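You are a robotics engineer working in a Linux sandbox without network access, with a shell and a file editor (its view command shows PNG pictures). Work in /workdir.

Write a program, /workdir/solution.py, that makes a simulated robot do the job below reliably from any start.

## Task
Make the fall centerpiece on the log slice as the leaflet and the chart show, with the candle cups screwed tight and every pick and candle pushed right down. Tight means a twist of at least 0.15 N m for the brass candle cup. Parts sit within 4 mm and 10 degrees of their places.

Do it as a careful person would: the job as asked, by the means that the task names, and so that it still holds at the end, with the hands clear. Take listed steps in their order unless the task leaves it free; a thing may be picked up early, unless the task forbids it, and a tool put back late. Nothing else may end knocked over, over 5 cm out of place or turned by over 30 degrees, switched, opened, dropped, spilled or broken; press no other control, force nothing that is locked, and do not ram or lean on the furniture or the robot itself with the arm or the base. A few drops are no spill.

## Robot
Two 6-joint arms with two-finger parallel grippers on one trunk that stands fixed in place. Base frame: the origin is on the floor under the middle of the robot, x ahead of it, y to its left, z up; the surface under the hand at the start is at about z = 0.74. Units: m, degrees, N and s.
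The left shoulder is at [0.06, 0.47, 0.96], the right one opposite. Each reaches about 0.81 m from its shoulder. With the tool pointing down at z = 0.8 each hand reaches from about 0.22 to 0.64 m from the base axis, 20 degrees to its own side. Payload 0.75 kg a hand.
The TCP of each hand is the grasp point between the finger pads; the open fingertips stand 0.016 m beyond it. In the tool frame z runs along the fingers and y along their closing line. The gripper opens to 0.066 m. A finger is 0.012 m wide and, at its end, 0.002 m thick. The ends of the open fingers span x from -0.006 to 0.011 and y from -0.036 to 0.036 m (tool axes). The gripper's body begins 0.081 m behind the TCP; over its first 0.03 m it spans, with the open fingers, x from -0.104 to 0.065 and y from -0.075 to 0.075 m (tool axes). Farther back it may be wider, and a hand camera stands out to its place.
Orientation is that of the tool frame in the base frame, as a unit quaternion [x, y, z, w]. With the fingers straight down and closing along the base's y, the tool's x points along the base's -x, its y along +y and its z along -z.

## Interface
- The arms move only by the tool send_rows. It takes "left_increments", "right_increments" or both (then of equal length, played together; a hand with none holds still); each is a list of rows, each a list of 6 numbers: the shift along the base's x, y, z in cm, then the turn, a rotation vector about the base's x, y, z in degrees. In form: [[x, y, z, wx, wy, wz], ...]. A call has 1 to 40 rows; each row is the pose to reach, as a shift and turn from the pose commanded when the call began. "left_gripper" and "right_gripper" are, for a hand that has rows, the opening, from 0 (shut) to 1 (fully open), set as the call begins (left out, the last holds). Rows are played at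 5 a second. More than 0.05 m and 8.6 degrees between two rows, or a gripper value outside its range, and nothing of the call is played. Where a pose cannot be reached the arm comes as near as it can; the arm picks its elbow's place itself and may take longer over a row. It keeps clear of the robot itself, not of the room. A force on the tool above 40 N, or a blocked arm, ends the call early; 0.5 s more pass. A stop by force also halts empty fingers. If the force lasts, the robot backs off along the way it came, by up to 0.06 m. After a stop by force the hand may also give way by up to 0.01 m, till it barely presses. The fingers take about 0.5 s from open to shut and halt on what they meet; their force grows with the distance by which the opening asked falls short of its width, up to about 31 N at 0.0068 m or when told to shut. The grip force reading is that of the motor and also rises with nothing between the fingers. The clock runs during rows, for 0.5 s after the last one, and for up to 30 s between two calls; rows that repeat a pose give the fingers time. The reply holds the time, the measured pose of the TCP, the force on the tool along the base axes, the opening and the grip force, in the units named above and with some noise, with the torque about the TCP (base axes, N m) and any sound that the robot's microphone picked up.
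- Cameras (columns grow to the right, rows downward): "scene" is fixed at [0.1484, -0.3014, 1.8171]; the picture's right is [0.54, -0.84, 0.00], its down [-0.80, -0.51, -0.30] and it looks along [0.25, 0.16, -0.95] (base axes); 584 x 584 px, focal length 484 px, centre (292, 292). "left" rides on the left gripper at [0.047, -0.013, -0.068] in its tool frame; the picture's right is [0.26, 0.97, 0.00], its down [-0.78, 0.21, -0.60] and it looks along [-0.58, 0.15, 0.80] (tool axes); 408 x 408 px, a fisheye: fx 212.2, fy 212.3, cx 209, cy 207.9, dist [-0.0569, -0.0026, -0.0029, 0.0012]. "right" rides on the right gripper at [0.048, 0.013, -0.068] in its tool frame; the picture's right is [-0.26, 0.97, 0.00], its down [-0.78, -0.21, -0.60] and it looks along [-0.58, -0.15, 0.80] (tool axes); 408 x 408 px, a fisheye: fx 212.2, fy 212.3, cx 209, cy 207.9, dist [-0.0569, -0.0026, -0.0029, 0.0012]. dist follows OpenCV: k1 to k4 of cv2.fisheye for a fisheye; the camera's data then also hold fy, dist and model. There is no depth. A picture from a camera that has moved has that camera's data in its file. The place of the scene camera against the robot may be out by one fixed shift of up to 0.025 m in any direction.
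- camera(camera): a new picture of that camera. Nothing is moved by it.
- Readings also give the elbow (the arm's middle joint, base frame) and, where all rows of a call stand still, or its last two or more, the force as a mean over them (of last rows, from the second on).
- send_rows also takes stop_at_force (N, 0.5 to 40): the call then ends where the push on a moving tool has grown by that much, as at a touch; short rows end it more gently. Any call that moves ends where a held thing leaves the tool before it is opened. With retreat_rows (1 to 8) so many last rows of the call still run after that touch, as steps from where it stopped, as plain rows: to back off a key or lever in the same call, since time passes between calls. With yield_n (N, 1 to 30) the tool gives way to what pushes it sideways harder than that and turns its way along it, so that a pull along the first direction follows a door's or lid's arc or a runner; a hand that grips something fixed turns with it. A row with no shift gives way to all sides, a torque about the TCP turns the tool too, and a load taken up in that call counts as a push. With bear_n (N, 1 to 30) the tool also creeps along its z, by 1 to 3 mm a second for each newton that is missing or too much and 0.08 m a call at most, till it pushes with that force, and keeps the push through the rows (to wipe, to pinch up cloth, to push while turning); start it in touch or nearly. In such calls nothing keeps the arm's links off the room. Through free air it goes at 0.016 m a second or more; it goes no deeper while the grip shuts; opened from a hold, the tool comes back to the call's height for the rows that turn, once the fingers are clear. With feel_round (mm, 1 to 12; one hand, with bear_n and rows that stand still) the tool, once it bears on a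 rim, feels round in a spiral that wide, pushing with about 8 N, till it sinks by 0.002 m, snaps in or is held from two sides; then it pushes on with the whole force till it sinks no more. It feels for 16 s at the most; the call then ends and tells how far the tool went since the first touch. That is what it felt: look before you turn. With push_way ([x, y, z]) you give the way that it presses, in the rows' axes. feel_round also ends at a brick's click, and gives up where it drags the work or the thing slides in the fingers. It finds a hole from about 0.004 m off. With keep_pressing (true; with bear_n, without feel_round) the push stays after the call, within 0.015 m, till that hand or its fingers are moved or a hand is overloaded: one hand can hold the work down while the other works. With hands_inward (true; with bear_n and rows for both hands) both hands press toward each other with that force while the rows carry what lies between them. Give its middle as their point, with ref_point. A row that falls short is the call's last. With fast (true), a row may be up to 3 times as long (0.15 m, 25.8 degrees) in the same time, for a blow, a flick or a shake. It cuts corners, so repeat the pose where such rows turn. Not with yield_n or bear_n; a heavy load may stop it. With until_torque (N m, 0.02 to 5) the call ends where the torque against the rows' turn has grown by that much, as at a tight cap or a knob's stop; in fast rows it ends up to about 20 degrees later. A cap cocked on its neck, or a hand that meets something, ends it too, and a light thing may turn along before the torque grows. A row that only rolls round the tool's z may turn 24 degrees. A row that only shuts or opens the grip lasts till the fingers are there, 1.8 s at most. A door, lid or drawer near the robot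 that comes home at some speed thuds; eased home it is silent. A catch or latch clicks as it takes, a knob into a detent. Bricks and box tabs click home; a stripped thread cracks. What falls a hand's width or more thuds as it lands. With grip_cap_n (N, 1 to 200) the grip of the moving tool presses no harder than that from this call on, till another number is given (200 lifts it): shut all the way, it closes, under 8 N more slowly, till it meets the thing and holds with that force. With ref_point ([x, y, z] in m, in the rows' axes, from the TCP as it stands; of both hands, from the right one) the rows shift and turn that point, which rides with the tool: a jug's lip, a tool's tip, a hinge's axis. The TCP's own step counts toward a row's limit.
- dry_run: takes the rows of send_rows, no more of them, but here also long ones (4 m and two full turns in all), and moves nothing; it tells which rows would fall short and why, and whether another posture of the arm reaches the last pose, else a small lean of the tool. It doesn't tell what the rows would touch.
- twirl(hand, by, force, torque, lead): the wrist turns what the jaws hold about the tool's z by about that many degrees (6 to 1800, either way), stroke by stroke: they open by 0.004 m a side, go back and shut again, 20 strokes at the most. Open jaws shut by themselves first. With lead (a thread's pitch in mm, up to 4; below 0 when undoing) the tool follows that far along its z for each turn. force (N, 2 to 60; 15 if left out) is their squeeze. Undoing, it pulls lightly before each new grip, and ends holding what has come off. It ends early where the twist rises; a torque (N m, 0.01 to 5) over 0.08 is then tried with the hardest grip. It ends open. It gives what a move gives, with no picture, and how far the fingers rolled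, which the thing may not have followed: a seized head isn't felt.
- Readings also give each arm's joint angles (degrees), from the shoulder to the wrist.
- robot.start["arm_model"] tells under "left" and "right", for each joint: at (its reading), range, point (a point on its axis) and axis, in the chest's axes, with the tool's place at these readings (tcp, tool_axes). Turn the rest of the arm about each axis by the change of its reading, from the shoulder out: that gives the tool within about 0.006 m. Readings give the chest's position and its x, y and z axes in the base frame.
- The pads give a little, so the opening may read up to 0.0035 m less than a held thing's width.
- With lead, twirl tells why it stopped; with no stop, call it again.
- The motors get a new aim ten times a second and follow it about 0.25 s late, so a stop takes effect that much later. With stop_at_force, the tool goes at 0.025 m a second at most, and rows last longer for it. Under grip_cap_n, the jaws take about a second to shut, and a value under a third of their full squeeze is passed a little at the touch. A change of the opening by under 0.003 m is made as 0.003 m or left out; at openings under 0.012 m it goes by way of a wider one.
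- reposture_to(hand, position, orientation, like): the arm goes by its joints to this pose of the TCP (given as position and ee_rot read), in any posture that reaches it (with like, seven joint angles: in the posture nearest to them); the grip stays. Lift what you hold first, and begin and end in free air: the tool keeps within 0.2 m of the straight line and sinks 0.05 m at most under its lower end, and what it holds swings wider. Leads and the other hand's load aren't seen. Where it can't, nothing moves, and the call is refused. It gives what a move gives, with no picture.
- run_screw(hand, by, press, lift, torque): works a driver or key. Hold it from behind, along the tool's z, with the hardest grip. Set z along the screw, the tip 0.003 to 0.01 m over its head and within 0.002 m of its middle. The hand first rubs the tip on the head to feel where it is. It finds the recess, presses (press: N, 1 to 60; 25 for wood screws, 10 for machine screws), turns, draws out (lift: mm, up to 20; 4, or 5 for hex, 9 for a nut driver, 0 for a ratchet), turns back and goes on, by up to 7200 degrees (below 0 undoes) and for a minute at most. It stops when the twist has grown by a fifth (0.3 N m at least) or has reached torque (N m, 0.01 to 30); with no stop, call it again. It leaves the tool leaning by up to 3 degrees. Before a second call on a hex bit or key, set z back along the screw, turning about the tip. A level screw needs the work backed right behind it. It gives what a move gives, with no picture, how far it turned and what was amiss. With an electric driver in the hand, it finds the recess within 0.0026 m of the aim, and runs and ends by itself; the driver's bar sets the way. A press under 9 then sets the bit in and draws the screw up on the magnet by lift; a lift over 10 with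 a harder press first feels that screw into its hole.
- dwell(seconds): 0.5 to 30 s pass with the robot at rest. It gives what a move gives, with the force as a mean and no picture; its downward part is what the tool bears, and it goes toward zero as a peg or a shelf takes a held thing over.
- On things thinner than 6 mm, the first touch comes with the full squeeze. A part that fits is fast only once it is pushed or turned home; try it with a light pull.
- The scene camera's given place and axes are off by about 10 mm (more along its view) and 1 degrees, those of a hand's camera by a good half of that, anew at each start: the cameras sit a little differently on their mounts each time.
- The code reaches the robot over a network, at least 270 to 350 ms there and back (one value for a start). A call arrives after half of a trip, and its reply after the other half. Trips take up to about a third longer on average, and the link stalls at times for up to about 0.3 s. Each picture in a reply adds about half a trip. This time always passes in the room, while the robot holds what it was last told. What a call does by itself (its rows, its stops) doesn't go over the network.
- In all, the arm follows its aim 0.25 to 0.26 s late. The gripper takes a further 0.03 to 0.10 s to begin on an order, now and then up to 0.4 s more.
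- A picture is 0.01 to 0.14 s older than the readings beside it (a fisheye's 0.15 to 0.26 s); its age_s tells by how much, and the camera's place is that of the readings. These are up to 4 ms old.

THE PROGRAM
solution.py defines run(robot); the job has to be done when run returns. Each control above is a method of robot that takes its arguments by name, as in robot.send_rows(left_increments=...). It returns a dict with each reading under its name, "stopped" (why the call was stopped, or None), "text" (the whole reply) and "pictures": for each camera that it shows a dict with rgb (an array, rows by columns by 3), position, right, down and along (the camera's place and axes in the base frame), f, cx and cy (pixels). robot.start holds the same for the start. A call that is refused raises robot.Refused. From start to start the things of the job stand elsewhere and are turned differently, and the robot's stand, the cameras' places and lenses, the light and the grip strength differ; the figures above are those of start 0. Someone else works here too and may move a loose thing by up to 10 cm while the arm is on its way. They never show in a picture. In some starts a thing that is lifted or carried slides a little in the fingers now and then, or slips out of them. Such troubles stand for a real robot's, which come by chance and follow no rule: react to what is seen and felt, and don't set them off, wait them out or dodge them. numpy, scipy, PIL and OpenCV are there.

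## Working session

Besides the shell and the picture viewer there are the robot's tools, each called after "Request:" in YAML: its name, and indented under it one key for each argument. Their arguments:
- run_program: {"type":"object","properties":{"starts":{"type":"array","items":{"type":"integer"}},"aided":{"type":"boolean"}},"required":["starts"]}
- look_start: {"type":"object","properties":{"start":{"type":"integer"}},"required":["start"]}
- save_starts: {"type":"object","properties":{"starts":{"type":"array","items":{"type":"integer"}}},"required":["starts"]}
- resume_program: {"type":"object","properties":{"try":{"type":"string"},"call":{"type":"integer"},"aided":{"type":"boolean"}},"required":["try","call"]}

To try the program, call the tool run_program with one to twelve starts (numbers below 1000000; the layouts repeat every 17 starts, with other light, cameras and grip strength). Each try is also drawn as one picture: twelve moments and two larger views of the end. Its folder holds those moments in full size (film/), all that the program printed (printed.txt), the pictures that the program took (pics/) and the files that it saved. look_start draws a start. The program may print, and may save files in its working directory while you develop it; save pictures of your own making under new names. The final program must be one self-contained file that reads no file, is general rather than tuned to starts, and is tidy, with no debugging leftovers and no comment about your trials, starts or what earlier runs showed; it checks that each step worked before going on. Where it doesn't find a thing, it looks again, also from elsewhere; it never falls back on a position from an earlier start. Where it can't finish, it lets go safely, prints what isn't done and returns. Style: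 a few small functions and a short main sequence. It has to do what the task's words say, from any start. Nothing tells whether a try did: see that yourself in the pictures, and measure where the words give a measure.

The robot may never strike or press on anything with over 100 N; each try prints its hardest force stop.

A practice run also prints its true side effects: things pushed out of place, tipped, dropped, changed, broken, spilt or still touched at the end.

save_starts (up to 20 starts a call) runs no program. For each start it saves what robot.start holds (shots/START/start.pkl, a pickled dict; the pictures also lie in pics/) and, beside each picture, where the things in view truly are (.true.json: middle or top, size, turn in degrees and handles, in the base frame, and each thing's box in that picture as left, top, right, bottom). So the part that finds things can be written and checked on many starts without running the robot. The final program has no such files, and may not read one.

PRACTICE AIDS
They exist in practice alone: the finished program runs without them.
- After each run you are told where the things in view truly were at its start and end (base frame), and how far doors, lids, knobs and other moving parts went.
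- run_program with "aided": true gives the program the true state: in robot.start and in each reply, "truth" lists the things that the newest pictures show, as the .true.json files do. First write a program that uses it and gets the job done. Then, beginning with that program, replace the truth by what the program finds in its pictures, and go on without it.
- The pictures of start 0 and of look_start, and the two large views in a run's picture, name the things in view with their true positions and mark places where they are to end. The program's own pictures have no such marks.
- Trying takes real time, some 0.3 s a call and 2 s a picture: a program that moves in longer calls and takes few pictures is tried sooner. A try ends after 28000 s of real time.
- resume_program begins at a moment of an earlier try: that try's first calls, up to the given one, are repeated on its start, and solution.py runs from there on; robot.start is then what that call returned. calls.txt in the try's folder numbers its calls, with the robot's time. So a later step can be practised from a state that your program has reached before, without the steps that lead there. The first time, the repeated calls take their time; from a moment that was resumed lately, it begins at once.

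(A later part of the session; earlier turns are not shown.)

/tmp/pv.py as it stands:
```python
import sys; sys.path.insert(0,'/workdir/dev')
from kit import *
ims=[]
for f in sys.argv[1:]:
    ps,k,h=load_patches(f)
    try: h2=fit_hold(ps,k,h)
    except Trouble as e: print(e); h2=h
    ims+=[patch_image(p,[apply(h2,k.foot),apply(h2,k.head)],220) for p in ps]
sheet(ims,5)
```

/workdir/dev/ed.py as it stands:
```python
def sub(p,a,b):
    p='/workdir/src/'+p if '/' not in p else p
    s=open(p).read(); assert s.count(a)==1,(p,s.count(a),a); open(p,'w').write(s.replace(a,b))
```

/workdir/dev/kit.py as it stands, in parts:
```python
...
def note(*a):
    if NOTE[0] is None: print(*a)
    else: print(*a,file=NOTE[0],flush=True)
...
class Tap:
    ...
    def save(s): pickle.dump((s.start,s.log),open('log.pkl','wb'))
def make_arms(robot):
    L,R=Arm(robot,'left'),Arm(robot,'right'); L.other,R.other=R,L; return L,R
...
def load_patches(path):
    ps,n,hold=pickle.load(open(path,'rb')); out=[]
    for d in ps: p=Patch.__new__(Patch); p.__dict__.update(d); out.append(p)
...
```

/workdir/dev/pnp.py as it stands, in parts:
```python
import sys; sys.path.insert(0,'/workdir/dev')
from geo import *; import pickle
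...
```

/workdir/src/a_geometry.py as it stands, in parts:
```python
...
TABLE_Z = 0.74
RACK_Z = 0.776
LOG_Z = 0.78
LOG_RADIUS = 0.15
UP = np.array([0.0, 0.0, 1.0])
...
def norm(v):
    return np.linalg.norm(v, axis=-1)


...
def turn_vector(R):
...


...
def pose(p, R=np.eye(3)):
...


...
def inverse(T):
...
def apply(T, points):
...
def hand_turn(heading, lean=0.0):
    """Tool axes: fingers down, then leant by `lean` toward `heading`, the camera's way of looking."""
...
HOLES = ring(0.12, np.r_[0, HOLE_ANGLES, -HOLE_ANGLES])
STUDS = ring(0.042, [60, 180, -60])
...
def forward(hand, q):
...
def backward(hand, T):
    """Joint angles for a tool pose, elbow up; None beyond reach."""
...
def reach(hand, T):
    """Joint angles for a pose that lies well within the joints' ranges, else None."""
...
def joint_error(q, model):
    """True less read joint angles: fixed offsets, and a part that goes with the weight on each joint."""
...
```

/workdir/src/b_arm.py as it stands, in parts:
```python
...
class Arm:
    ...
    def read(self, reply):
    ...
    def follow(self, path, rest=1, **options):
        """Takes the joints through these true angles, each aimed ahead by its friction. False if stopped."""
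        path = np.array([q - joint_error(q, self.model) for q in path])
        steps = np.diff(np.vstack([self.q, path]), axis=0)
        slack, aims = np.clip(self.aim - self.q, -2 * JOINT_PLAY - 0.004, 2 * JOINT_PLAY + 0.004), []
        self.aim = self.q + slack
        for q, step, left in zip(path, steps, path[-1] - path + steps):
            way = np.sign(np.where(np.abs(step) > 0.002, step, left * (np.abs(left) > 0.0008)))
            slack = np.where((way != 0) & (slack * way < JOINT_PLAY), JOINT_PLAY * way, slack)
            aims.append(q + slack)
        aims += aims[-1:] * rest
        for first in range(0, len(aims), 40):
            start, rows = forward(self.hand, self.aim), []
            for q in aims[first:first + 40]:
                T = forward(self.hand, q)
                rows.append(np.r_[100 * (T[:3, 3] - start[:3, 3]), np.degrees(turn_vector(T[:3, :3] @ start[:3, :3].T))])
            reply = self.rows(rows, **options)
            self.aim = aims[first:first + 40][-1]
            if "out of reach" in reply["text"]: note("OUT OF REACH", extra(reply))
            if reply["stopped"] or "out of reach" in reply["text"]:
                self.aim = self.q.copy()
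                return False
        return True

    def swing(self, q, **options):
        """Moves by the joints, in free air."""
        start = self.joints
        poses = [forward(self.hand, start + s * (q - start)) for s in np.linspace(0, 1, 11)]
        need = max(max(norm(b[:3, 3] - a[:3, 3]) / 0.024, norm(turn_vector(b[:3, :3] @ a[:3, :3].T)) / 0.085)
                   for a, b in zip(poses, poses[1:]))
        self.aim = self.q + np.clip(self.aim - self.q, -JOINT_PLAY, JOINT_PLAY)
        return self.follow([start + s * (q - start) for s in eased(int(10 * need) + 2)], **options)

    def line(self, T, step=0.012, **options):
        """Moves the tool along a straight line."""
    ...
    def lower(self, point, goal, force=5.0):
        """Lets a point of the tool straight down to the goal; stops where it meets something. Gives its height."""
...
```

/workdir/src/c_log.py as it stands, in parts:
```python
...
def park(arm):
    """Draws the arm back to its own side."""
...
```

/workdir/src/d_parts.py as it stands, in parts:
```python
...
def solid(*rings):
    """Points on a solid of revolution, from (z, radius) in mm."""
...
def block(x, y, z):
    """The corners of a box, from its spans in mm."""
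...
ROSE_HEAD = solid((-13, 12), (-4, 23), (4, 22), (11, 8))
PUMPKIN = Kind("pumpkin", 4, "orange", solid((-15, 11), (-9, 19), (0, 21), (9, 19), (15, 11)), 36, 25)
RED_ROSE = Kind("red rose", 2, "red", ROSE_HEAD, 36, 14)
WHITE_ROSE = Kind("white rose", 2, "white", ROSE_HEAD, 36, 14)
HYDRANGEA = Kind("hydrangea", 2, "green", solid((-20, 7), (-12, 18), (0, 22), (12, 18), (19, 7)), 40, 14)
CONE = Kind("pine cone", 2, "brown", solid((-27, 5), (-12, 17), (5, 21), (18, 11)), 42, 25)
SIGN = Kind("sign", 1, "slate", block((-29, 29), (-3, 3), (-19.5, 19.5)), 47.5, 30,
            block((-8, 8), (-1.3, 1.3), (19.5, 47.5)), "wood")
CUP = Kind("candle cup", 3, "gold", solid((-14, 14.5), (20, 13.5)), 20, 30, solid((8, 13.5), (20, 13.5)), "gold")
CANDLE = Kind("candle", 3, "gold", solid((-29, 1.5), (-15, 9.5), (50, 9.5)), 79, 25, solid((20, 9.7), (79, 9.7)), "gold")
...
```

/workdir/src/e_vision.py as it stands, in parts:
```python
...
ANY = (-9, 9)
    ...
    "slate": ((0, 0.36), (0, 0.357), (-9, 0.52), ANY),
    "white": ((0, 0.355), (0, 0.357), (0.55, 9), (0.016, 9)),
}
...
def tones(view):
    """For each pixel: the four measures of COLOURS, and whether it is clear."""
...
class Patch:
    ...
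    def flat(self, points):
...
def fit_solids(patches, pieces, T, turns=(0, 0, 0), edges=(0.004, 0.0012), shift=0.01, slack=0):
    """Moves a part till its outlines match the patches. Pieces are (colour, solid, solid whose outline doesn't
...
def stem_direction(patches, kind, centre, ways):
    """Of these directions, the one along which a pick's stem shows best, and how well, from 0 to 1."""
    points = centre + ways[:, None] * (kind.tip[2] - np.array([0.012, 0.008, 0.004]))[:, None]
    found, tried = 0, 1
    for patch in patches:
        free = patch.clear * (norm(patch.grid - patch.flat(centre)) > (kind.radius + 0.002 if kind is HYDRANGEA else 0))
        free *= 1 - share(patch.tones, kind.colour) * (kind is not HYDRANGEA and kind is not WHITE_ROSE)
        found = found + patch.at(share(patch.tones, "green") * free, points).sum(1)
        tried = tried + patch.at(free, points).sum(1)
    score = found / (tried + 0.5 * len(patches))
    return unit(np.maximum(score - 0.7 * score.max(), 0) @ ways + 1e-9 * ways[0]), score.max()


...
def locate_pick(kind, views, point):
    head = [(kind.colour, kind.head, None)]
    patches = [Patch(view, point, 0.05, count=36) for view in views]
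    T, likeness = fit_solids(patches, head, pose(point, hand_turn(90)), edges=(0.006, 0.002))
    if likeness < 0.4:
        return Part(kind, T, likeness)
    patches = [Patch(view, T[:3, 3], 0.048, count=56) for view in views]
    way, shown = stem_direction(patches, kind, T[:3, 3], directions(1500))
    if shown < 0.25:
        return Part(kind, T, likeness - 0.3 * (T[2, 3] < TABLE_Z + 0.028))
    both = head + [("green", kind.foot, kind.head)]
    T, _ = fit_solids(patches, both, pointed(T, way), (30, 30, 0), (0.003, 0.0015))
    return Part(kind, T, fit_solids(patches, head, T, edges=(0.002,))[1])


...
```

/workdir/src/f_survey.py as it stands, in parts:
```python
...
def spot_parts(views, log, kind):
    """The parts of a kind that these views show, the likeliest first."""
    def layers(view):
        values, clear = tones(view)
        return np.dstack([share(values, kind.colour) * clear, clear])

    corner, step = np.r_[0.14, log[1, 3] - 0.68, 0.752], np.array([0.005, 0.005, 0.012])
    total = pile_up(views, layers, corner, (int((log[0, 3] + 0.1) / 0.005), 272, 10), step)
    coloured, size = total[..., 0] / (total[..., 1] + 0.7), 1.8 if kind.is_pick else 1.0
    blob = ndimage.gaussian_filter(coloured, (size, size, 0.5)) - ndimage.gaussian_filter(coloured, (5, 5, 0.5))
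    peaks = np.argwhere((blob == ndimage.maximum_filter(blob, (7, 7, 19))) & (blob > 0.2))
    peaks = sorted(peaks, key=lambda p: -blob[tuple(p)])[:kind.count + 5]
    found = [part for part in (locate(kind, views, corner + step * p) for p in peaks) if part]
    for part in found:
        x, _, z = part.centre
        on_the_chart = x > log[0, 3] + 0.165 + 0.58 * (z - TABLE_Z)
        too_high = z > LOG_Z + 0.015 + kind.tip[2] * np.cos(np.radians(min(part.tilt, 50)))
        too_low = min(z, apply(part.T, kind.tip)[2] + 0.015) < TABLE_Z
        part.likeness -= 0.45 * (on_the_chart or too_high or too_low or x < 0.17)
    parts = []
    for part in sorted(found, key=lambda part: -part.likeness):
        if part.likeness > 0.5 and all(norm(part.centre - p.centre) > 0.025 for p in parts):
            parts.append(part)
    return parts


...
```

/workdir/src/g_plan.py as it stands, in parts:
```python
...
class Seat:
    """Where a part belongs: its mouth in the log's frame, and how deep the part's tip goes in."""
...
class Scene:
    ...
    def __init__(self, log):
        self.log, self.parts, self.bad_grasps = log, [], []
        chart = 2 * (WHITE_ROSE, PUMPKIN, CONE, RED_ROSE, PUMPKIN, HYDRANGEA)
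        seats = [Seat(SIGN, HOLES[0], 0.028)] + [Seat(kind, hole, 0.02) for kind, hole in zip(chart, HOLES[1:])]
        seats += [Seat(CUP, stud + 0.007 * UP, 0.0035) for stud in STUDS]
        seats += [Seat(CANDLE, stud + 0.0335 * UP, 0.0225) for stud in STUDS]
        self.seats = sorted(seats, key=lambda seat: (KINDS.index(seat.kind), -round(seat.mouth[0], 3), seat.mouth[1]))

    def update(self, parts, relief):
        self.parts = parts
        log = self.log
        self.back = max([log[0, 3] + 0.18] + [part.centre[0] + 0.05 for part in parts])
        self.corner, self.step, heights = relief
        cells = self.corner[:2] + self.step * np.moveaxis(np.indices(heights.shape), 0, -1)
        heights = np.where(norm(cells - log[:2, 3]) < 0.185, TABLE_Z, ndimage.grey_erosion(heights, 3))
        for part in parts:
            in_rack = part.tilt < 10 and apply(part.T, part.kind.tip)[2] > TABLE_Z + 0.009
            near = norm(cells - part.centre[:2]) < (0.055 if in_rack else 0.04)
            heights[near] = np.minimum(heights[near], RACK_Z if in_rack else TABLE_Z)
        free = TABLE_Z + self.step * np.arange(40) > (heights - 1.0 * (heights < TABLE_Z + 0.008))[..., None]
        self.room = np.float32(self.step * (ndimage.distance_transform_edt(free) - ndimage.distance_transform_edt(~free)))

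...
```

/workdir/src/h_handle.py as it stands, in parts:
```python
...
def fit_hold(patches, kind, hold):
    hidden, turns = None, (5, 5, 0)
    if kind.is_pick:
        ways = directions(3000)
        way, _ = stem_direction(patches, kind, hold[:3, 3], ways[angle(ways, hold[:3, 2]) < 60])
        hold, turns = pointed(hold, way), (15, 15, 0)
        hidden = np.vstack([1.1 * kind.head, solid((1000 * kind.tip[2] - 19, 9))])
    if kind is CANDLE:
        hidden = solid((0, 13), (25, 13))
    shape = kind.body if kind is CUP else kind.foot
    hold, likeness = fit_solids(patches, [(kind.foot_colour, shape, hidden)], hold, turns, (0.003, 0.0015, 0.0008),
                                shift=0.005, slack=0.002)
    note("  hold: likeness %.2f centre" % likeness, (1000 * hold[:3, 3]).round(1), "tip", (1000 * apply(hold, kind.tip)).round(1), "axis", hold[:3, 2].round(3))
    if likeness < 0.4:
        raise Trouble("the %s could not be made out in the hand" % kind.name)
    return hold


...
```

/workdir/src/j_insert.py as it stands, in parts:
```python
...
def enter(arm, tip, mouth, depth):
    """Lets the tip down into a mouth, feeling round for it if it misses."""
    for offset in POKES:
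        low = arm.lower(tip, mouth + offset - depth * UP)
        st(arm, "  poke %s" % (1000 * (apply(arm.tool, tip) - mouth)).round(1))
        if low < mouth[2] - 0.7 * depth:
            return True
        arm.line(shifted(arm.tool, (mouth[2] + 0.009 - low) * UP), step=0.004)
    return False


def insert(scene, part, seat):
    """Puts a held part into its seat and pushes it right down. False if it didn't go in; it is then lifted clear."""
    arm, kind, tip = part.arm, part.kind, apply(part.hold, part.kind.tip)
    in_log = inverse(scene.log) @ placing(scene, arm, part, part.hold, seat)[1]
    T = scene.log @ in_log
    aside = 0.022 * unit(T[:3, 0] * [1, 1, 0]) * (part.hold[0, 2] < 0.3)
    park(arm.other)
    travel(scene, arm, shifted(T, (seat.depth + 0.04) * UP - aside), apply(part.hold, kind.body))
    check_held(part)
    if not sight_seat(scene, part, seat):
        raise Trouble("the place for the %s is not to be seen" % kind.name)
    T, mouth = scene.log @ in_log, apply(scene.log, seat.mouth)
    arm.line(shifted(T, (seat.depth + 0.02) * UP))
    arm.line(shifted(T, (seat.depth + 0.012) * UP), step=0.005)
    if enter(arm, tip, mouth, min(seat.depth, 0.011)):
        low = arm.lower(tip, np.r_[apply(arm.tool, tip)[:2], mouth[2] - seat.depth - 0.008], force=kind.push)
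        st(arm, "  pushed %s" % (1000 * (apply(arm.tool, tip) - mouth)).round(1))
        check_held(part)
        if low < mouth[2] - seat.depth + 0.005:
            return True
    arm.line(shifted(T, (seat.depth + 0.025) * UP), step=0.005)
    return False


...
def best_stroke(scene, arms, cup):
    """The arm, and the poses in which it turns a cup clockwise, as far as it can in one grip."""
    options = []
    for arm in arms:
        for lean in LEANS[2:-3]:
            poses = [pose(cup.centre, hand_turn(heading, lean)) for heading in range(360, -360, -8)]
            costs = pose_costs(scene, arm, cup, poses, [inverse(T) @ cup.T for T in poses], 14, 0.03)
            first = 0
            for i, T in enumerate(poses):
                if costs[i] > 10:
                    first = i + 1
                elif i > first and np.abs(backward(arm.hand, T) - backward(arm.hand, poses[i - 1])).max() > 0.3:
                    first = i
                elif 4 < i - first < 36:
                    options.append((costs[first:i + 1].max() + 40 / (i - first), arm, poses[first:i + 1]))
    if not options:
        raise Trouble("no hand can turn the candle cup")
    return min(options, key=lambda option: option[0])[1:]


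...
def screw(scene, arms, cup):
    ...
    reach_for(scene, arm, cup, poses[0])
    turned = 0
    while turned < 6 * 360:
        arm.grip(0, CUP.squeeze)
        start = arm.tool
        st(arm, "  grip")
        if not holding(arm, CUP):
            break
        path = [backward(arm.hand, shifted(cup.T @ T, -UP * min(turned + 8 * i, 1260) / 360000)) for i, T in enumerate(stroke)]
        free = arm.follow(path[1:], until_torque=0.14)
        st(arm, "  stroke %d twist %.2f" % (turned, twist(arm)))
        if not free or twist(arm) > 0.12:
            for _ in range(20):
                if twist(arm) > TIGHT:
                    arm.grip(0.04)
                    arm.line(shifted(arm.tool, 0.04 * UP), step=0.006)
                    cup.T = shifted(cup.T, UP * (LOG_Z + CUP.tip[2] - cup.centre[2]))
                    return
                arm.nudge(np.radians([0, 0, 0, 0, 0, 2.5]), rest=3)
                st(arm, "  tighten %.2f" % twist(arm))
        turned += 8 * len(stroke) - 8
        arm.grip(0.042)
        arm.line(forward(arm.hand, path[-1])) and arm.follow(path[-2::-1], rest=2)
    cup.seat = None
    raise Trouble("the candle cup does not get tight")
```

View /tmp/m.png

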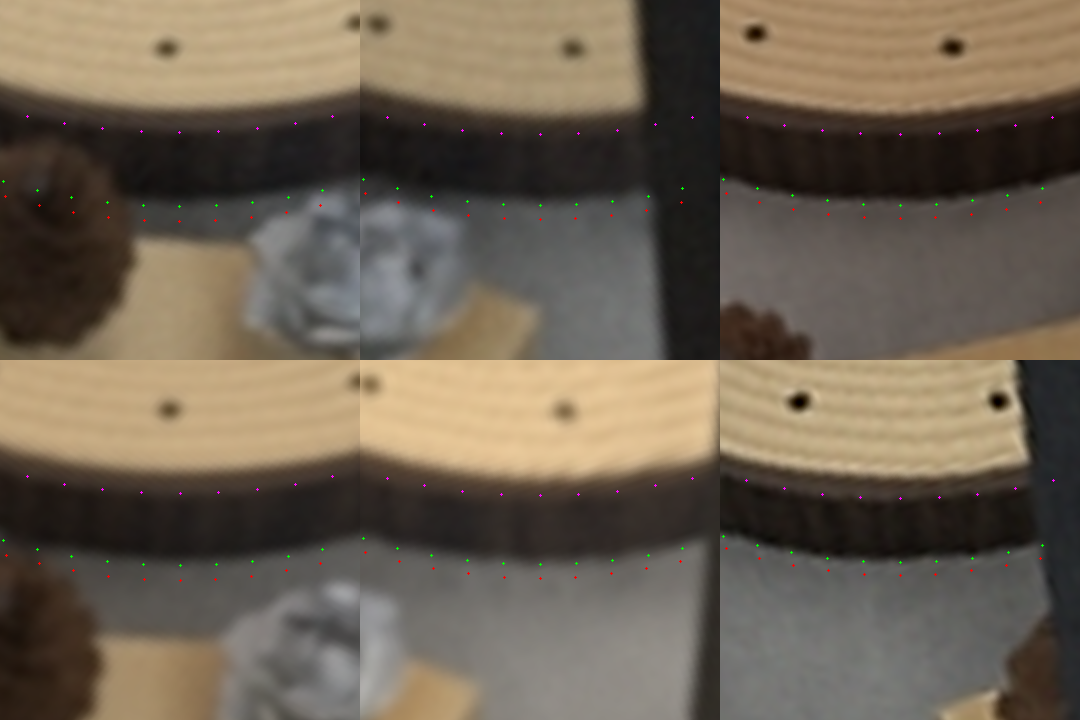

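```bash
cd /workdir; python3 - <<'E'
import sys; sys.path.insert(0,'/workdir/dev')
from kit import *
ps,k,h=load_patches('runs/028_start15/patch01.pkl'); h=fit_hold(ps,k,h)
for p in ps:
    c=apply(h,k.tip); near=norm(p.grid-p.flat(c))<0.007; print(np.percentile(p.tones[near,2],[0,5,15,30,50,90]))
from ed import sub
sub('a_geometry.py','RACK_Z = 0.776\nLOG_Z = 0.78\n','RACK_Z = 0.768\nLOG_Z = 0.772\n')
sub('d_parts.py','(15, 11)), 36, 25)','(15, 11)), 40, 25)')
sub('d_parts.py','"red", ROSE_HEAD, 36','"red", ROSE_HEAD, 42')
sub('d_parts.py','"white", ROSE_HEAD, 36','"white", ROSE_HEAD, 42')
sub('d_parts.py','(19, 7)), 40, 14)','(19, 7)), 47, 14)')
sub('d_parts.py','(18, 11)), 42, 25)','(18, 11)), 49, 25)')
sub('d_parts.py','''(-19.5, 19.5)), 47.5, 30,
            block((-8, 8), (-1.3, 1.3), (19.5, 47.5)), "wood")''','''(-17.5, 17.5)), 43.5, 30,
            block((-8, 8), (-1.3, 1.3), (17.5, 43.5)), "wood")''')
sub('d_parts.py','solid((-14, 14.5), (20, 13.5)), 20, 30, solid((8, 13.5), (20, 13.5))','solid((-13, 14.5), (18, 13.5)), 18, 30, solid((8, 13.5), (18, 13.5))')
sub('f_survey.py','0.752]','0.746]')
sub('f_survey.py','0.165 + 0.58','0.17 + 0.58')
sub('f_survey.py','LOG_Z + 0.015 + kind.tip','LOG_Z + 0.01 + kind.tip')
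sub('f_survey.py','[2] + 0.015) < TABLE_Z','[2] + 0.022) < TABLE_Z')
sub('e_vision.py','TABLE_Z + 0.028','TABLE_Z + 0.02')
sub('e_vision.py','(kind.tip[2] - np.array([0.012, 0.008, 0.004]))','(kind.tip[2] - np.array([0.016, 0.011, 0.006]))')
sub('g_plan.py','part.tilt < 10 and apply(part.T, part.kind.tip)[2] > TABLE_Z + 0.009','part.tilt < 10 and part.kind is not CUP')
sub('g_plan.py','''        seats = [Seat(SIGN, HOLES[0], 0.028)] + [Seat(kind, hole, 0.02) for kind, hole in zip(chart, HOLES[1:])]
        seats += [Seat(CUP, stud + 0.007 * UP, 0.0035) for stud in STUDS]
        seats += [Seat(CANDLE, stud + 0.0335 * UP, 0.0225) for stud in STUDS]''','''        seats = [Seat(kind, hole, 0.02) for kind, hole in zip((SIGN,) + chart, HOLES)]
        seats += [Seat(CUP, stud + 0.008 * UP, 0.0045) for stud in STUDS]
        seats += [Seat(CANDLE, stud + 0.031 * UP, 0.0185) for stud in STUDS]''')
sub('b_arm.py','''        path = np.array([q - joint_error(q, self.model) for q in path])
''','''        path = np.array([q - joint_error(q, self.model) for q in self.in_rows(path)])
''')
sub('b_arm.py','''    def swing(self, q, **options):''','''    def in_rows(self, path):
        """The path, with points put in where a step would be too long for one row."""
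        points = [self.joints]
        for q in path:
            change = inverse(forward(self.hand, points[-1])) @ forward(self.hand, q)
            count = int(max(norm(change[:3, 3]) / 0.035, norm(turn_vector(change[:3, :3])) / 0.125)) + 1
            points += list(np.linspace(points[-1], q, count + 1)[1:])
        return points[1:]

    def swing(self, q, **options):''')
s=open('/workdir/src/j_insert.py').read()
s=s.replace('range(360, -360, -8)','range(360, -360, -7)').replace('turned + 8 * i','turned + 7 * i').replace('turned += 8 * len(stroke) - 8','turned += 7 * len(stroke) - 7').replace('4 < i - first < 36','4 < i - first < 38')
s=s.replace('arm.line(forward(arm.hand, path[-1])) and arm.follow(path[-2::-1], rest=2)','arm.follow(path[-2::-1], rest=2)')
s=s.replace('''        low = arm.lower(tip, mouth + offset - depth * UP)
''','''        low = arm.lower(tip, mouth + offset - (depth + 0.002) * UP)
''').replace('''if low < mouth[2] - 0.7 * depth:''','''if low < mouth[2] - depth + 0.0025:''').replace('min(seat.depth, 0.011)','min(seat.depth, 0.01)')
open('/workdir/src/j_insert.py','w').write(s)
E
```

```text
   slack -1.1 mm
  hold: likeness 0.88 centre [ 2.2 -1.4 -4.8] tip [ 2.3 -0.3 15.2] axis [0.005 0.052 0.999]
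[0.2343 0.3813 0.58   0.6913 0.7027 0.7307]
[0.2745 0.4107 0.5609 0.6298 0.6502 0.6836]
[0.2202 0.3252 0.5352 0.6172 0.638  0.6742]
[0.2244 0.4158 0.5918 0.6806 0.6927 0.7184]
[0.2126 0.3884 0.5836 0.6821 0.7035 0.7299]
```

```bash
cd /workdir; python3 - <<'E'
import sys; sys.path.insert(0,'/workdir/dev')
from ed import sub
sub('e_vision.py','''    "white":''','''    "hollow": ((0.36, 1), ANY, (-9, 0.47), ANY),
    "white":''')
sub('h_handle.py','''    hidden, turns = None, (5, 5, 0)
''','''    pieces, turns = [(kind.foot_colour, kind.foot, solid((0, 13), (25, 13)) if kind is CANDLE else None)], (5, 5, 0)
''')
sub('h_handle.py','''        hidden = np.vstack([1.1 * kind.head, solid((1000 * kind.tip[2] - 19, 9))])
    if kind is CANDLE:
        hidden = solid((0, 13), (25, 13))
    shape = kind.body if kind is CUP else kind.foot
    hold, likeness = fit_solids(patches, [(kind.foot_colour, shape, hidden)], hold, turns, (0.003, 0.0015, 0.0008),
                                shift=0.005, slack=0.002)
''','''        pieces = [("green", kind.foot, np.vstack([1.1 * kind.head, solid((1000 * kind.tip[2] - 19, 9))]))]
    if kind is CUP:
        pieces = [("gold", kind.body, None), ("hollow", solid((18, 3)), None)]
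    hold, likeness = fit_solids(patches, pieces, hold, turns, (0.003, 0.0015, 0.0008), shift=0.005, slack=0.002)
''')
E
sed -i 's/\[apply(h2,k.foot),apply(h2,k.head)\]/[apply(h2,k.foot),apply(h2,k.head),apply(h2,solid((1000*k.tip[2],2.5)))]/' /tmp/pv.py
python3 /tmp/pv.py runs/027_start15/patch01.pkl runs/028_start15/patch01.pkl runs/026_start15/patch01.pkl
cat > solution.py <<'E'
import sys,os,traceback; sys.path.insert(0,'/workdir/dev')
import kit
from kit import *
def probe(robot):
    L,R=make_arms(robot); out=[]
    park(L); R.swing(backward('right',pose([0.36,-0.2,0.95],hand_turn(0))),rest=3); S=forward('right',R.aim)
    for x in (0.15,0.18,0.20,0.22,0.24,0.26):
      for h,l in ((0,0),(90,0),(90,25),(0,-20),(0,20),(-90,25),(60,40)):
        Ts=[pose([x,-0.15,z],hand_turn(h,l)) for z in np.arange(0.9,0.7,-0.005)[:40]]
        if reach('right',Ts[20]) is None: continue
        rows=[[float(v) for v in np.r_[100*(T[:3,3]-S[:3,3]),np.degrees(turn_vector(T[:3,:3]@S[:3,:3].T))]] for T in Ts]
        out.append((x,h,l,robot.dry_run(right_increments=rows)['text']))
    pickle.dump(out,open('guard.pkl','wb'))
def run(robot):
    robot=kit.Tap(robot)
    try: kit.run(robot)
    except Exception: kit.note(traceback.format_exc()); print('EXC',traceback.format_exc()[-200:])
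    finally:
        robot.save()
        if os.getcwd().endswith('15'): robot.start=robot.log[-1][2]; probe(robot)
E
```

```text
   slack -1.5 mm
  hold: likeness 0.87 centre [1.  0.1 2.3] tip [ 1.3 -0.1 20.2] axis [ 0.019 -0.014  1.   ]
   slack -1.4 mm
  hold: likeness 0.90 centre [ 1.3 -0.2 -2.4] tip [ 2.1 -0.1 15.6] axis [0.043 0.008 0.999]
   slack -2.4 mm
  hold: likeness 0.63 centre [ 3.6 -0.5  0.1] tip [ 1.2 -0.2 43.5] axis [-0.056  0.007  0.998]
```

View /tmp/m.png

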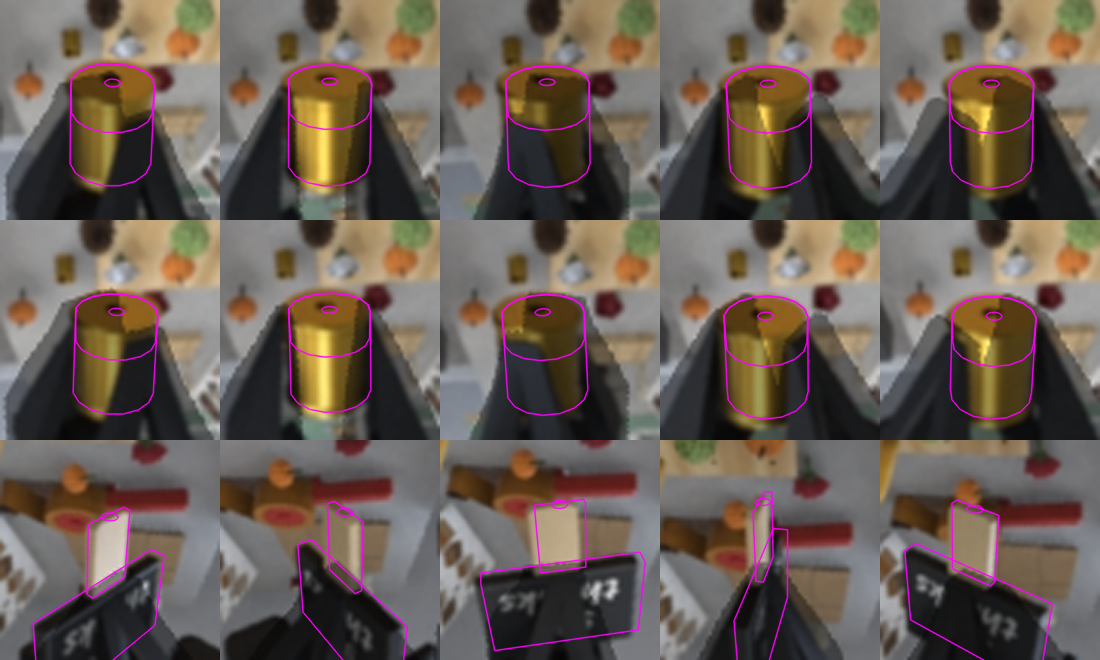

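```bash
cd /workdir; python3 - <<'E'
import sys; sys.path.insert(0,'/workdir/dev')
from ed import sub
sub('d_parts.py','solid((-13, 14.5), (18, 13.5))','solid((-15, 14.5), (18, 13.5))')
sub('g_plan.py','stud + 0.031 * UP, 0.0185','stud + 0.033 * UP, 0.0205')
E
```

```text
(no output)
```

Request:
run_program:
  starts: [15,0,9,13]
  aided: true

```text
start 15: the program crashed; ended at 1397 s after 722 calls; force stops 1, the hardest at 43 N; side effects: none; picture: runs/030_start15/film.png
truly, at the start (base frame, m): drilled log slice middle [0.436, -0.062, 0.76], turned -91.0 degrees; green hydrangea pick middle [0.45, -0.298, 0.783], turned -90.0 degrees; orange pumpkin pick middle [0.45, -0.37, 0.782], turned -43.0 degrees; red rose pick middle [0.442, -0.547, 0.753], turned -51.0 degrees; pine cone pick middle [0.347, -0.286, 0.779], turned -109.0 degrees; orange pumpkin pick middle [0.237, -0.497, 0.774], turned -150.0 degrees; white rose pick middle [0.379, -0.371, 0.777], turned 145.0 degrees; white rose pick middle [0.38, 0.148, 0.777], turned -168.0 degrees; orange pumpkin pick middle [0.438, 0.424, 0.762], turned 63.0 degrees; pine cone pick middle [0.451, 0.147, 0.787], turned -74.0 degrees; red rose pick middle [0.334, 0.336, 0.753], turned -5.0 degrees; orange pumpkin pick middle [0.378, 0.22, 0.782], turned 20.0 degrees; green hydrangea pick middle [0.45, 0.22, 0.783], turned 67.0 degrees; little chalk sign middle [0.521, 0.22, 0.782], turned -90.0 degrees; yellow taper candle middle [0.522, -0.37, 0.807], turned -90.0 degrees; yellow taper candle middle [0.522, 0.148, 0.807], turned -90.0 degrees
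truly, at the end (base frame, m): drilled log slice middle [0.42, -0.043, 0.76], turned -87.0 degrees; green hydrangea pick middle [0.45, -0.298, 0.783], turned -90.0 degrees; orange pumpkin pick middle [0.45, -0.37, 0.782], turned -43.0 degrees; red rose pick middle [0.442, -0.547, 0.753], turned -51.0 degrees; pine cone pick middle [0.347, -0.286, 0.779], turned -109.0 degrees; orange pumpkin pick middle [0.237, -0.497, 0.774], turned -150.0 degrees; white rose pick middle [0.379, -0.371, 0.777], turned 145.0 degrees; white rose pick middle [0.38, 0.148, 0.777], turned -168.0 degrees; orange pumpkin pick middle [0.438, 0.424, 0.762], turned 63.0 degrees; pine cone pick middle [0.451, 0.147, 0.787], turned -74.0 degrees; red rose pick middle [0.334, 0.336, 0.753], turned -5.0 degrees; orange pumpkin pick middle [0.378, 0.22, 0.782], turned 20.0 degrees; green hydrangea pick middle [0.45, 0.22, 0.783], turned 67.0 degrees; little chalk sign middle [0.521, 0.22, 0.782], turned -90.0 degrees; yellow taper candle middle [0.522, -0.37, 0.807], turned -90.0 degrees; yellow taper candle middle [0.522, 0.148, 0.807], turned -90.0 degrees
Looking again, as the fingers met something beside the candle cup.
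Looking again, as the arm was stopped on its way.
Looking again, as no hand can turn the candle cup.
Looking again, as the candle cup did not stay in its place.
EXC ~^^^^^^^^^^^^^^^^^^^
  File "/workdir/src/k_main.py", line 60, in fill
    raise Trouble("a %s could not be put in its place" % seat.kind.name)
kit.Trouble: a candle cup could not be put in its place

Traceback (most recent call last):
  File "solution.py", line 20, in run
    if os.getcwd().endswith('15'): robot.start=robot.log[-1][2]; probe(robot)
                                                                 ~~~~~^^^^^^^
  File "solution.py", line 5, in probe
    L,R=make_arms(robot); out=[]
        ~~~~~~~~~^^^^^^^
  File "/workdir/dev/kit.py", line 22, in make_arms
    L,R=Arm(robot,'left'),Arm(robot,'right'); L.other,R.other=R,L; return L,R
        ~~~^^^^^^^^^^^^^^
  File "/workdir/src/b_arm.py", line 57, in __init__
    self.read(robot.start)
    ~~~~~~~~~^^^^^^^^^^^^^
  File "/workdir/src/b_arm.py", line 62, in read
    self.q = np.radians(np.delete(reply[self.hand + "_joint angles"], 2))
                                  ~~~~~^^^^^^^^^^^^^^^^^^^^^^^^^^^^^
KeyError: 'left_joint angles'

start 0: the program ran to its end; ended at 3296 s after 1606 calls; force stops 1, the hardest at 40 N; side effects: none; picture: runs/030_start0/film.png
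truly, at the start (base frame, m): drilled log slice middle [0.369, -0.123, 0.76], turned -94.0 degrees; green hydrangea pick middle [0.4, -0.348, 0.783], turned -90.0 degrees; orange pumpkin pick middle [0.4, -0.42, 0.782], turned -43.0 degrees; red rose pick middle [0.398, -0.492, 0.777], turned 4.0 degrees; pine cone pick middle [0.327, -0.347, 0.787], turned 51.0 degrees; orange pumpkin pick middle [0.287, -0.5, 0.774], turned 1.0 degrees; white rose pick middle [0.329, -0.421, 0.777], turned 145.0 degrees; white rose pick middle [0.33, 0.098, 0.777], turned -168.0 degrees; orange pumpkin pick middle [0.508, 0.307, 0.774], turned 43.0 degrees; pine cone pick middle [0.4, 0.097, 0.787], turned -74.0 degrees; red rose pick middle [0.241, 0.294, 0.753], turned 104.0 degrees; orange pumpkin pick middle [0.328, 0.17, 0.782], turned 20.0 degrees; green hydrangea pick middle [0.4, 0.17, 0.783], turned 67.0 degrees; little chalk sign middle [0.471, 0.17, 0.782], turned -90.0 degrees; yellow taper candle middle [0.472, -0.42, 0.807], turned -90.0 degrees; yellow taper candle middle [0.472, 0.098, 0.807], turned -90.0 degrees
truly, at the end (base frame, m): drilled log slice middle [0.355, -0.136, 0.76], turned -99.0 degrees; green hydrangea pick middle [0.4, -0.348, 0.783], turned -90.0 degrees; orange pumpkin pick middle [0.4, -0.42, 0.782], turned -43.0 degrees; red rose pick middle [0.398, -0.492, 0.777], turned 4.0 degrees; pine cone pick middle [0.327, -0.347, 0.787], turned 51.0 degrees; orange pumpkin pick middle [0.287, -0.5, 0.774], turned 1.0 degrees; white rose pick middle [0.329, -0.421, 0.777], turned 145.0 degrees; white rose pick middle [0.33, 0.098, 0.777], turned -168.0 degrees; orange pumpkin pick middle [0.508, 0.307, 0.774], turned 43.0 degrees; pine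 cone pick middle [0.4, 0.097, 0.787], turned -74.0 degrees; red rose pick middle [0.241, 0.294, 0.753], turned 104.0 degrees; orange pumpkin pick middle [0.328, 0.17, 0.782], turned 20.0 degrees; green hydrangea pick middle [0.4, 0.17, 0.783], turned 67.0 degrees; little chalk sign middle [0.265, 0.637, 0.755], turned -179.0 degrees; yellow taper candle middle [0.472, -0.42, 0.807], turned -90.0 degrees; yellow taper candle middle [0.472, 0.098, 0.807], turned -90.0 degrees
Looking again, as the candle cup did not stay in its place.
Looking again, as the place for the candle cup is not to be seen.
Looking again, as the fingers met something beside the candle cup.
Looking again, as the fingers met something beside the candle cup.
Looking again, as the fingers met something beside the candle cup.
Looking again, as the sign could not be made out in the hand.
Looking again, as a sign is not to be seen.
Looking again, as a sign is not to be seen.
Looking again, as a sign is not to be seen.
EXC    ~~~~^^^^^^^^^^^^^^^^^^^
  File "/workdir/src/k_main.py", line 60, in fill
    raise Trouble("a %s could not be put in its place" % seat.kind.name)
kit.Trouble: a sign could not be put in its place

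start 9: the program ran to its end; ended at 1424 s after 682 calls; force stops 1, the hardest at 40 N; side effects: cp cup2 is still touched; cp cup2 does not stay where it was left; cp base does not stay where it was left; picture: runs/030_start9/film.png
truly, at the start (base frame, m): drilled log slice middle [0.491, -0.022, 0.76], turned -94.0 degrees; green hydrangea pick middle [0.55, -0.248, 0.783], turned -90.0 degrees; orange pumpkin pick middle [0.55, -0.32, 0.782], turned -43.0 degrees; red rose pick middle [0.607, -0.454, 0.753], turned -93.0 degrees; pine cone pick middle [0.477, -0.246, 0.787], turned 51.0 degrees; orange pumpkin pick middle [0.439, -0.405, 0.774], turned -39.0 degrees; white rose pick middle [0.48, -0.321, 0.777], turned 145.0 degrees; white rose pick middle [0.48, 0.198, 0.777], turned -168.0 degrees; orange pumpkin pick middle [0.606, 0.424, 0.774], turned 160.0 degrees; pine cone pick middle [0.55, 0.197, 0.787], turned -74.0 degrees; red rose pick middle [0.4, 0.378, 0.753], turned 57.0 degrees; orange pumpkin pick middle [0.478, 0.27, 0.782], turned 20.0 degrees; green hydrangea pick middle [0.55, 0.27, 0.783], turned 67.0 degrees; little chalk sign middle [0.621, 0.27, 0.782], turned -90.0 degrees; yellow taper candle middle [0.622, -0.32, 0.807], turned -90.0 degrees; yellow taper candle middle [0.622, 0.198, 0.807], turned -90.0 degrees
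truly, at the end (base frame, m): drilled log slice middle [0.415, 0.026, 0.788], turned -146.0 degrees; green hydrangea pick middle [0.55, -0.248, 0.783], turned -90.0 degrees; orange pumpkin pick middle [0.55, -0.32, 0.782], turned -43.0 degrees; red rose pick middle [0.607, -0.454, 0.753], turned -93.0 degrees; pine cone pick middle [0.477, -0.246, 0.787], turned 51.0 degrees; orange pumpkin pick middle [0.439, -0.405, 0.774], turned -39.0 degrees; white rose pick middle [0.48, -0.321, 0.777], turned 145.0 degrees; white rose pick middle [0.48, 0.198, 0.777], turned -168.0 degrees; orange pumpkin pick middle [0.606, 0.424, 0.774], turned 160.0 degrees; pine cone pick middle [0.55, 0.197, 0.787], turned -74.0 degrees; red rose pick middle [0.398, 0.384, 0.753], turned 59.0 degrees; orange pumpkin pick middle [0.478, 0.27, 0.782], turned 20.0 degrees; green hydrangea pick middle [0.55, 0.27, 0.783], turned 67.0 degrees; little chalk sign middle [0.621, 0.27, 0.782], turned -90.0 degrees; yellow taper candle middle [0.622, -0.32, 0.807], turned -90.0 degrees; yellow taper candle middle [0.622, 0.198, 0.807], turned -90.0 degrees
Looking again, as the fingers met something beside the candle cup.
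Looking again, as the fingers met something beside the candle cup.
Looking again, as the arm was stopped on its way.
Looking again, as the candle cup could not be passed from hand to hand.
Looking again, as the arm was stopped on its way.
EXC  ~~~~~~^^^^^^^^^^^^^^^^^^^^^^^^^^^^^^^^^^^^^^^^^^
  File "/workdir/src/h_handle.py", line 22, in travel
    raise Trouble("the arm was stopped on its way")
kit.Trouble: the arm was stopped on its way

start 13: the program ran to its end; ended at 1454 s after 644 calls; force stops 0; side effects: none; picture: runs/030_start13/film.png
truly, at the start (base frame, m): drilled log slice middle [0.436, -0.186, 0.76], turned -89.0 degrees; green hydrangea pick middle [0.5, -0.398, 0.783], turned -90.0 degrees; orange pumpkin pick middle [0.5, -0.47, 0.782], turned -43.0 degrees; red rose pick middle [0.512, -0.668, 0.753], turned -135.0 degrees; pine cone pick middle [0.427, -0.397, 0.787], turned 51.0 degrees; orange pumpkin pick middle [0.408, -0.578, 0.774], turned -62.0 degrees; white rose pick middle [0.429, -0.471, 0.777], turned 145.0 degrees; white rose pick middle [0.43, 0.048, 0.777], turned -168.0 degrees; orange pumpkin pick middle [0.548, 0.245, 0.774], turned -20.0 degrees; pine cone pick middle [0.5, 0.047, 0.787], turned -74.0 degrees; red rose pick middle [0.36, 0.27, 0.753], turned -154.0 degrees; orange pumpkin pick middle [0.428, 0.12, 0.782], turned 20.0 degrees; green hydrangea pick middle [0.5, 0.12, 0.783], turned 67.0 degrees; little chalk sign middle [0.571, 0.12, 0.782], turned -90.0 degrees; yellow taper candle middle [0.572, -0.47, 0.807], turned -90.0 degrees; yellow taper candle middle [0.572, 0.048, 0.807], turned -90.0 degrees
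truly, at the end (base frame, m): drilled log slice middle [0.436, -0.187, 0.76], turned -89.0 degrees; green hydrangea pick middle [0.5, -0.398, 0.783], turned -90.0 degrees; orange pumpkin pick middle [0.5, -0.47, 0.782], turned -43.0 degrees; red rose pick middle [0.512, -0.668, 0.753], turned -135.0 degrees; pine cone pick middle [0.427, -0.397, 0.787], turned 51.0 degrees; orange pumpkin pick middle [0.408, -0.578, 0.774], turned -62.0 degrees; white rose pick middle [0.429, -0.471, 0.777], turned 145.0 degrees; white rose pick middle [0.43, 0.048, 0.777], turned -168.0 degrees; orange pumpkin pick middle [0.548, 0.245, 0.774], turned -20.0 degrees; pine cone pick middle [0.5, 0.047, 0.787], turned -74.0 degrees; red rose pick middle [0.36, 0.27, 0.753], turned -154.0 degrees; orange pumpkin pick middle [0.428, 0.12, 0.782], turned 20.0 degrees; green hydrangea pick middle [0.5, 0.12, 0.783], turned 67.0 degrees; little chalk sign middle [0.571, 0.12, 0.782], turned -90.0 degrees; yellow taper candle middle [0.572, -0.47, 0.807], turned -90.0 degrees; yellow taper candle middle [0.572, 0.048, 0.807], turned -90.0 degrees
Looking again, as the fingers met something beside the candle cup.
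Looking again, as the fingers met something beside the candle cup.
Looking again, as the fingers met something beside the candle cup.
Looking again, as the fingers met something beside the candle cup.
EXC ~^^^^^^^^^^^^^^^^^^^
  File "/workdir/src/k_main.py", line 60, in fill
    raise Trouble("a %s could not be put in its place" % seat.kind.name)
kit.Trouble: a candle cup could not be put in its place
```

```bash
cd /workdir; cat > nt.py <<'E'
import sys,re
f='runs/%s/notes.txt'%sys.argv[1]; L=open(f).read().split('\n')
a=int(sys.argv[2]) if len(sys.argv)>2 else 0; b=int(sys.argv[3]) if len(sys.argv)>3 else len(L)
skip=sys.argv[4] if len(sys.argv)>4 else 'at part|lifted|^  grip |slack|^survey|^SNAP|^  pre'
for i,l in enumerate(L[a:b],a):
    if re.search(skip,l) or not l: continue
    l=re.sub(r'Tq \[[^]]*\] ','',l); l=re.sub(r'\s+',' ',l).replace('[ ','[').replace(' ]',']').replace('likeness ','').replace('right hand out of reach, approached as far as the arm can','OOR').replace('left hand out of reach, approached as far as the arm can','OOR')
    print(i,l[:170])
E
python3 nt.py 030_start13 | tail -n +1 | head -40
```

```text
0 calibration [0.15 0.11 0.15 0.08 0.14 0.16 0.11 0.1 0.12 0.14 0.1 0.09 0.13 0.12 0.14 0.14 0.36 0.14 0.51 0.85 0.3 0.23 0.19 0.45 0.19 0.26 0.21] [0.4327 -0.1807 0.772] 1
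3 plan candle cup right [4.8 inf]
4  there: 0.93 change [1.5 -1.7 0.]
6  gripped p [350.6 -402.7 755.7] tilt 0.3 F [-4.6 -5.4 18.4] w 0.0271 27.0 
10  hold: 0.85 centre [3.6 -1.1 -3.] tip [3.7 0.2 15.] axis [0.007 0.073 0.997]
11  holes [2 5 6 7 8 9 12] [0.4 -0.3 0.9]
12  poke [-0.3 -0.4 -4.6] p [474. -183.5 790.4] tilt 4.6 F [-5. -3.5 5.9] w 0.0269 26.7 
13  pushed [-0.3 -0.4 -4.6] p [474. -183.5 790.4] tilt 4.6 F [-5. -3.5 5.9] w 0.0269 26.7 
14  there: 0.56 change [0.1 -0.4 0.]
15  screw right 38 0.00011459665254114654
16  there: 0.93 change [-1. -0.2 0.]
18  stroke 0 twist 0.06 p [475.6 -180. 791.] tilt 2.6 F [0.6 -1.5 6.] w 0.0262 27.1 
20  stroke 259 twist 0.11 p [474.6 -179.7 788.3] tilt 1.1 F [3.6 0.7 7.9] w 0.0254 26.7 
22  [230 stopped: stopped in row 5 (right hand): the torque grew by the amount asked; the commanded pose is now the measured one]
23  stroke 518 twist -0.09 p [470. -179.2 788.3] tilt 0.8 F [-0.2 -0.4 1.5] w 0.0267 26.6 stopped in row 5 (right hand): the torque grew by the amount asked; the commanded p
24  tighten 0.04 p [470. -179. 788.4] tilt 0.7 F [1.4 0.6 -0.8] w 0.0267 27.5 
25  tighten 0.11 p [470. -178.8 788.3] tilt 0.7 F [0.5 0.2 -0.2] w 0.0267 27.5 
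26  tighten 0.07 p [470. -178.3 788.3] tilt 0.7 F [0.7 0.1 0.5] w 0.0267 27.2 
27  tighten 0.08 p [470. -178.2 788.3] tilt 0.6 F [0.7 -0.8 -0.3] w 0.0267 27.0 
28  tighten 0.05 p [470. -177.9 788.4] tilt 0.6 F [0.3 0.1 -3.7] w 0.0267 27.1 
29  tighten 0.14 p [470.1 -177.8 788.4] tilt 0.6 F [1.1 0.8 -4.5] w 0.0267 27.1 
30  tighten 0.12 p [470.4 -177.5 788.3] tilt 0.7 F [0.8 0.7 -3.8] w 0.0267 27.3 
31  tighten 0.06 p [470.5 -177.3 788.3] tilt 0.8 F [0.1 0.7 -3.7] w 0.0267 27.7 
32  tighten 0.13 p [470.6 -177.1 788.3] tilt 0.7 F [3.3 2.3 -3.7] w 0.0267 27.0 
33  tighten 0.10 p [470.2 -177. 788.2] tilt 0.7 F [2.9 3.2 -4.1] w 0.0267 26.9 
34  tighten 0.08 p [470.3 -176.8 788.2] tilt 0.7 F [1.7 1.4 -4.] w 0.0267 27.1 
35  tighten 0.13 p [470.5 -176.6 788.2] tilt 0.8 F [3.9 1.9 -3.3] w 0.0265 26.4 
36  tighten 0.12 p [471. -176.4 788.5] tilt 0.8 F [1.9 1.9 -3.4] w 0.0265 27.1 
37  tighten 0.13 p [471.1 -176.3 788.5] tilt 0.8 F [5. 2.4 -1.2] w 0.0265 27.1 
38  tighten 0.11 p [470.9 -176.5 788.5] tilt 1.0 F [3.7 3.3 -3.8] w 0.0265 26.7 
39  tighten 0.11 p [471. -176.4 788.5] tilt 1.0 F [4. 3.6 -2.8] w 0.0265 26.8 
40  tighten 0.10 p [470.9 -176.6 788.5] tilt 1.0 F [4. 4.5 -2.1] w 0.0265 26.8 
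41  tighten 0.10 p [471. -176.4 788.5] tilt 1.1 F [2.8 2. -2.6] w 0.0265 26.7 
42  tighten 0.11 p [470.8 -176.6 788.5] tilt 1.2 F [3.2 2.4 -3.9] w 0.0265 26.9 
43  tighten 0.09 p [471. -176.5 788.5] tilt 1.4 F [-0.3 1.2 -5.4] w 0.0265 27.3 
45  stroke 777 twist 0.09 p [475.4 -182.7 788.5] tilt 2.7 F [-2.2 -3.5 11.4] w 0.0269 26.8 
47  [259 stopped: stopped in row 3 (right hand): the torque grew by the amount asked; the commanded pose is now the measured one]
48  stroke 1036 twist -0.30 p [477.3 -181. 788.1] tilt 0.1 F [-0.7 -0.2 1.8] w 0.0254 27.7 stopped in row 3 (right hand): the torque grew by the amount asked; the commanded 
49  tighten 0.16 p [477.3 -181. 788.1] tilt 0.1 F [-0.1 -0.7 1.] w 0.0254 27.4 
50  tighten 0.20 p [477.3 -181.1 788.1] tilt 0.1 F [-1.4 -1.3 1.3] w 0.0254 26.6 
```

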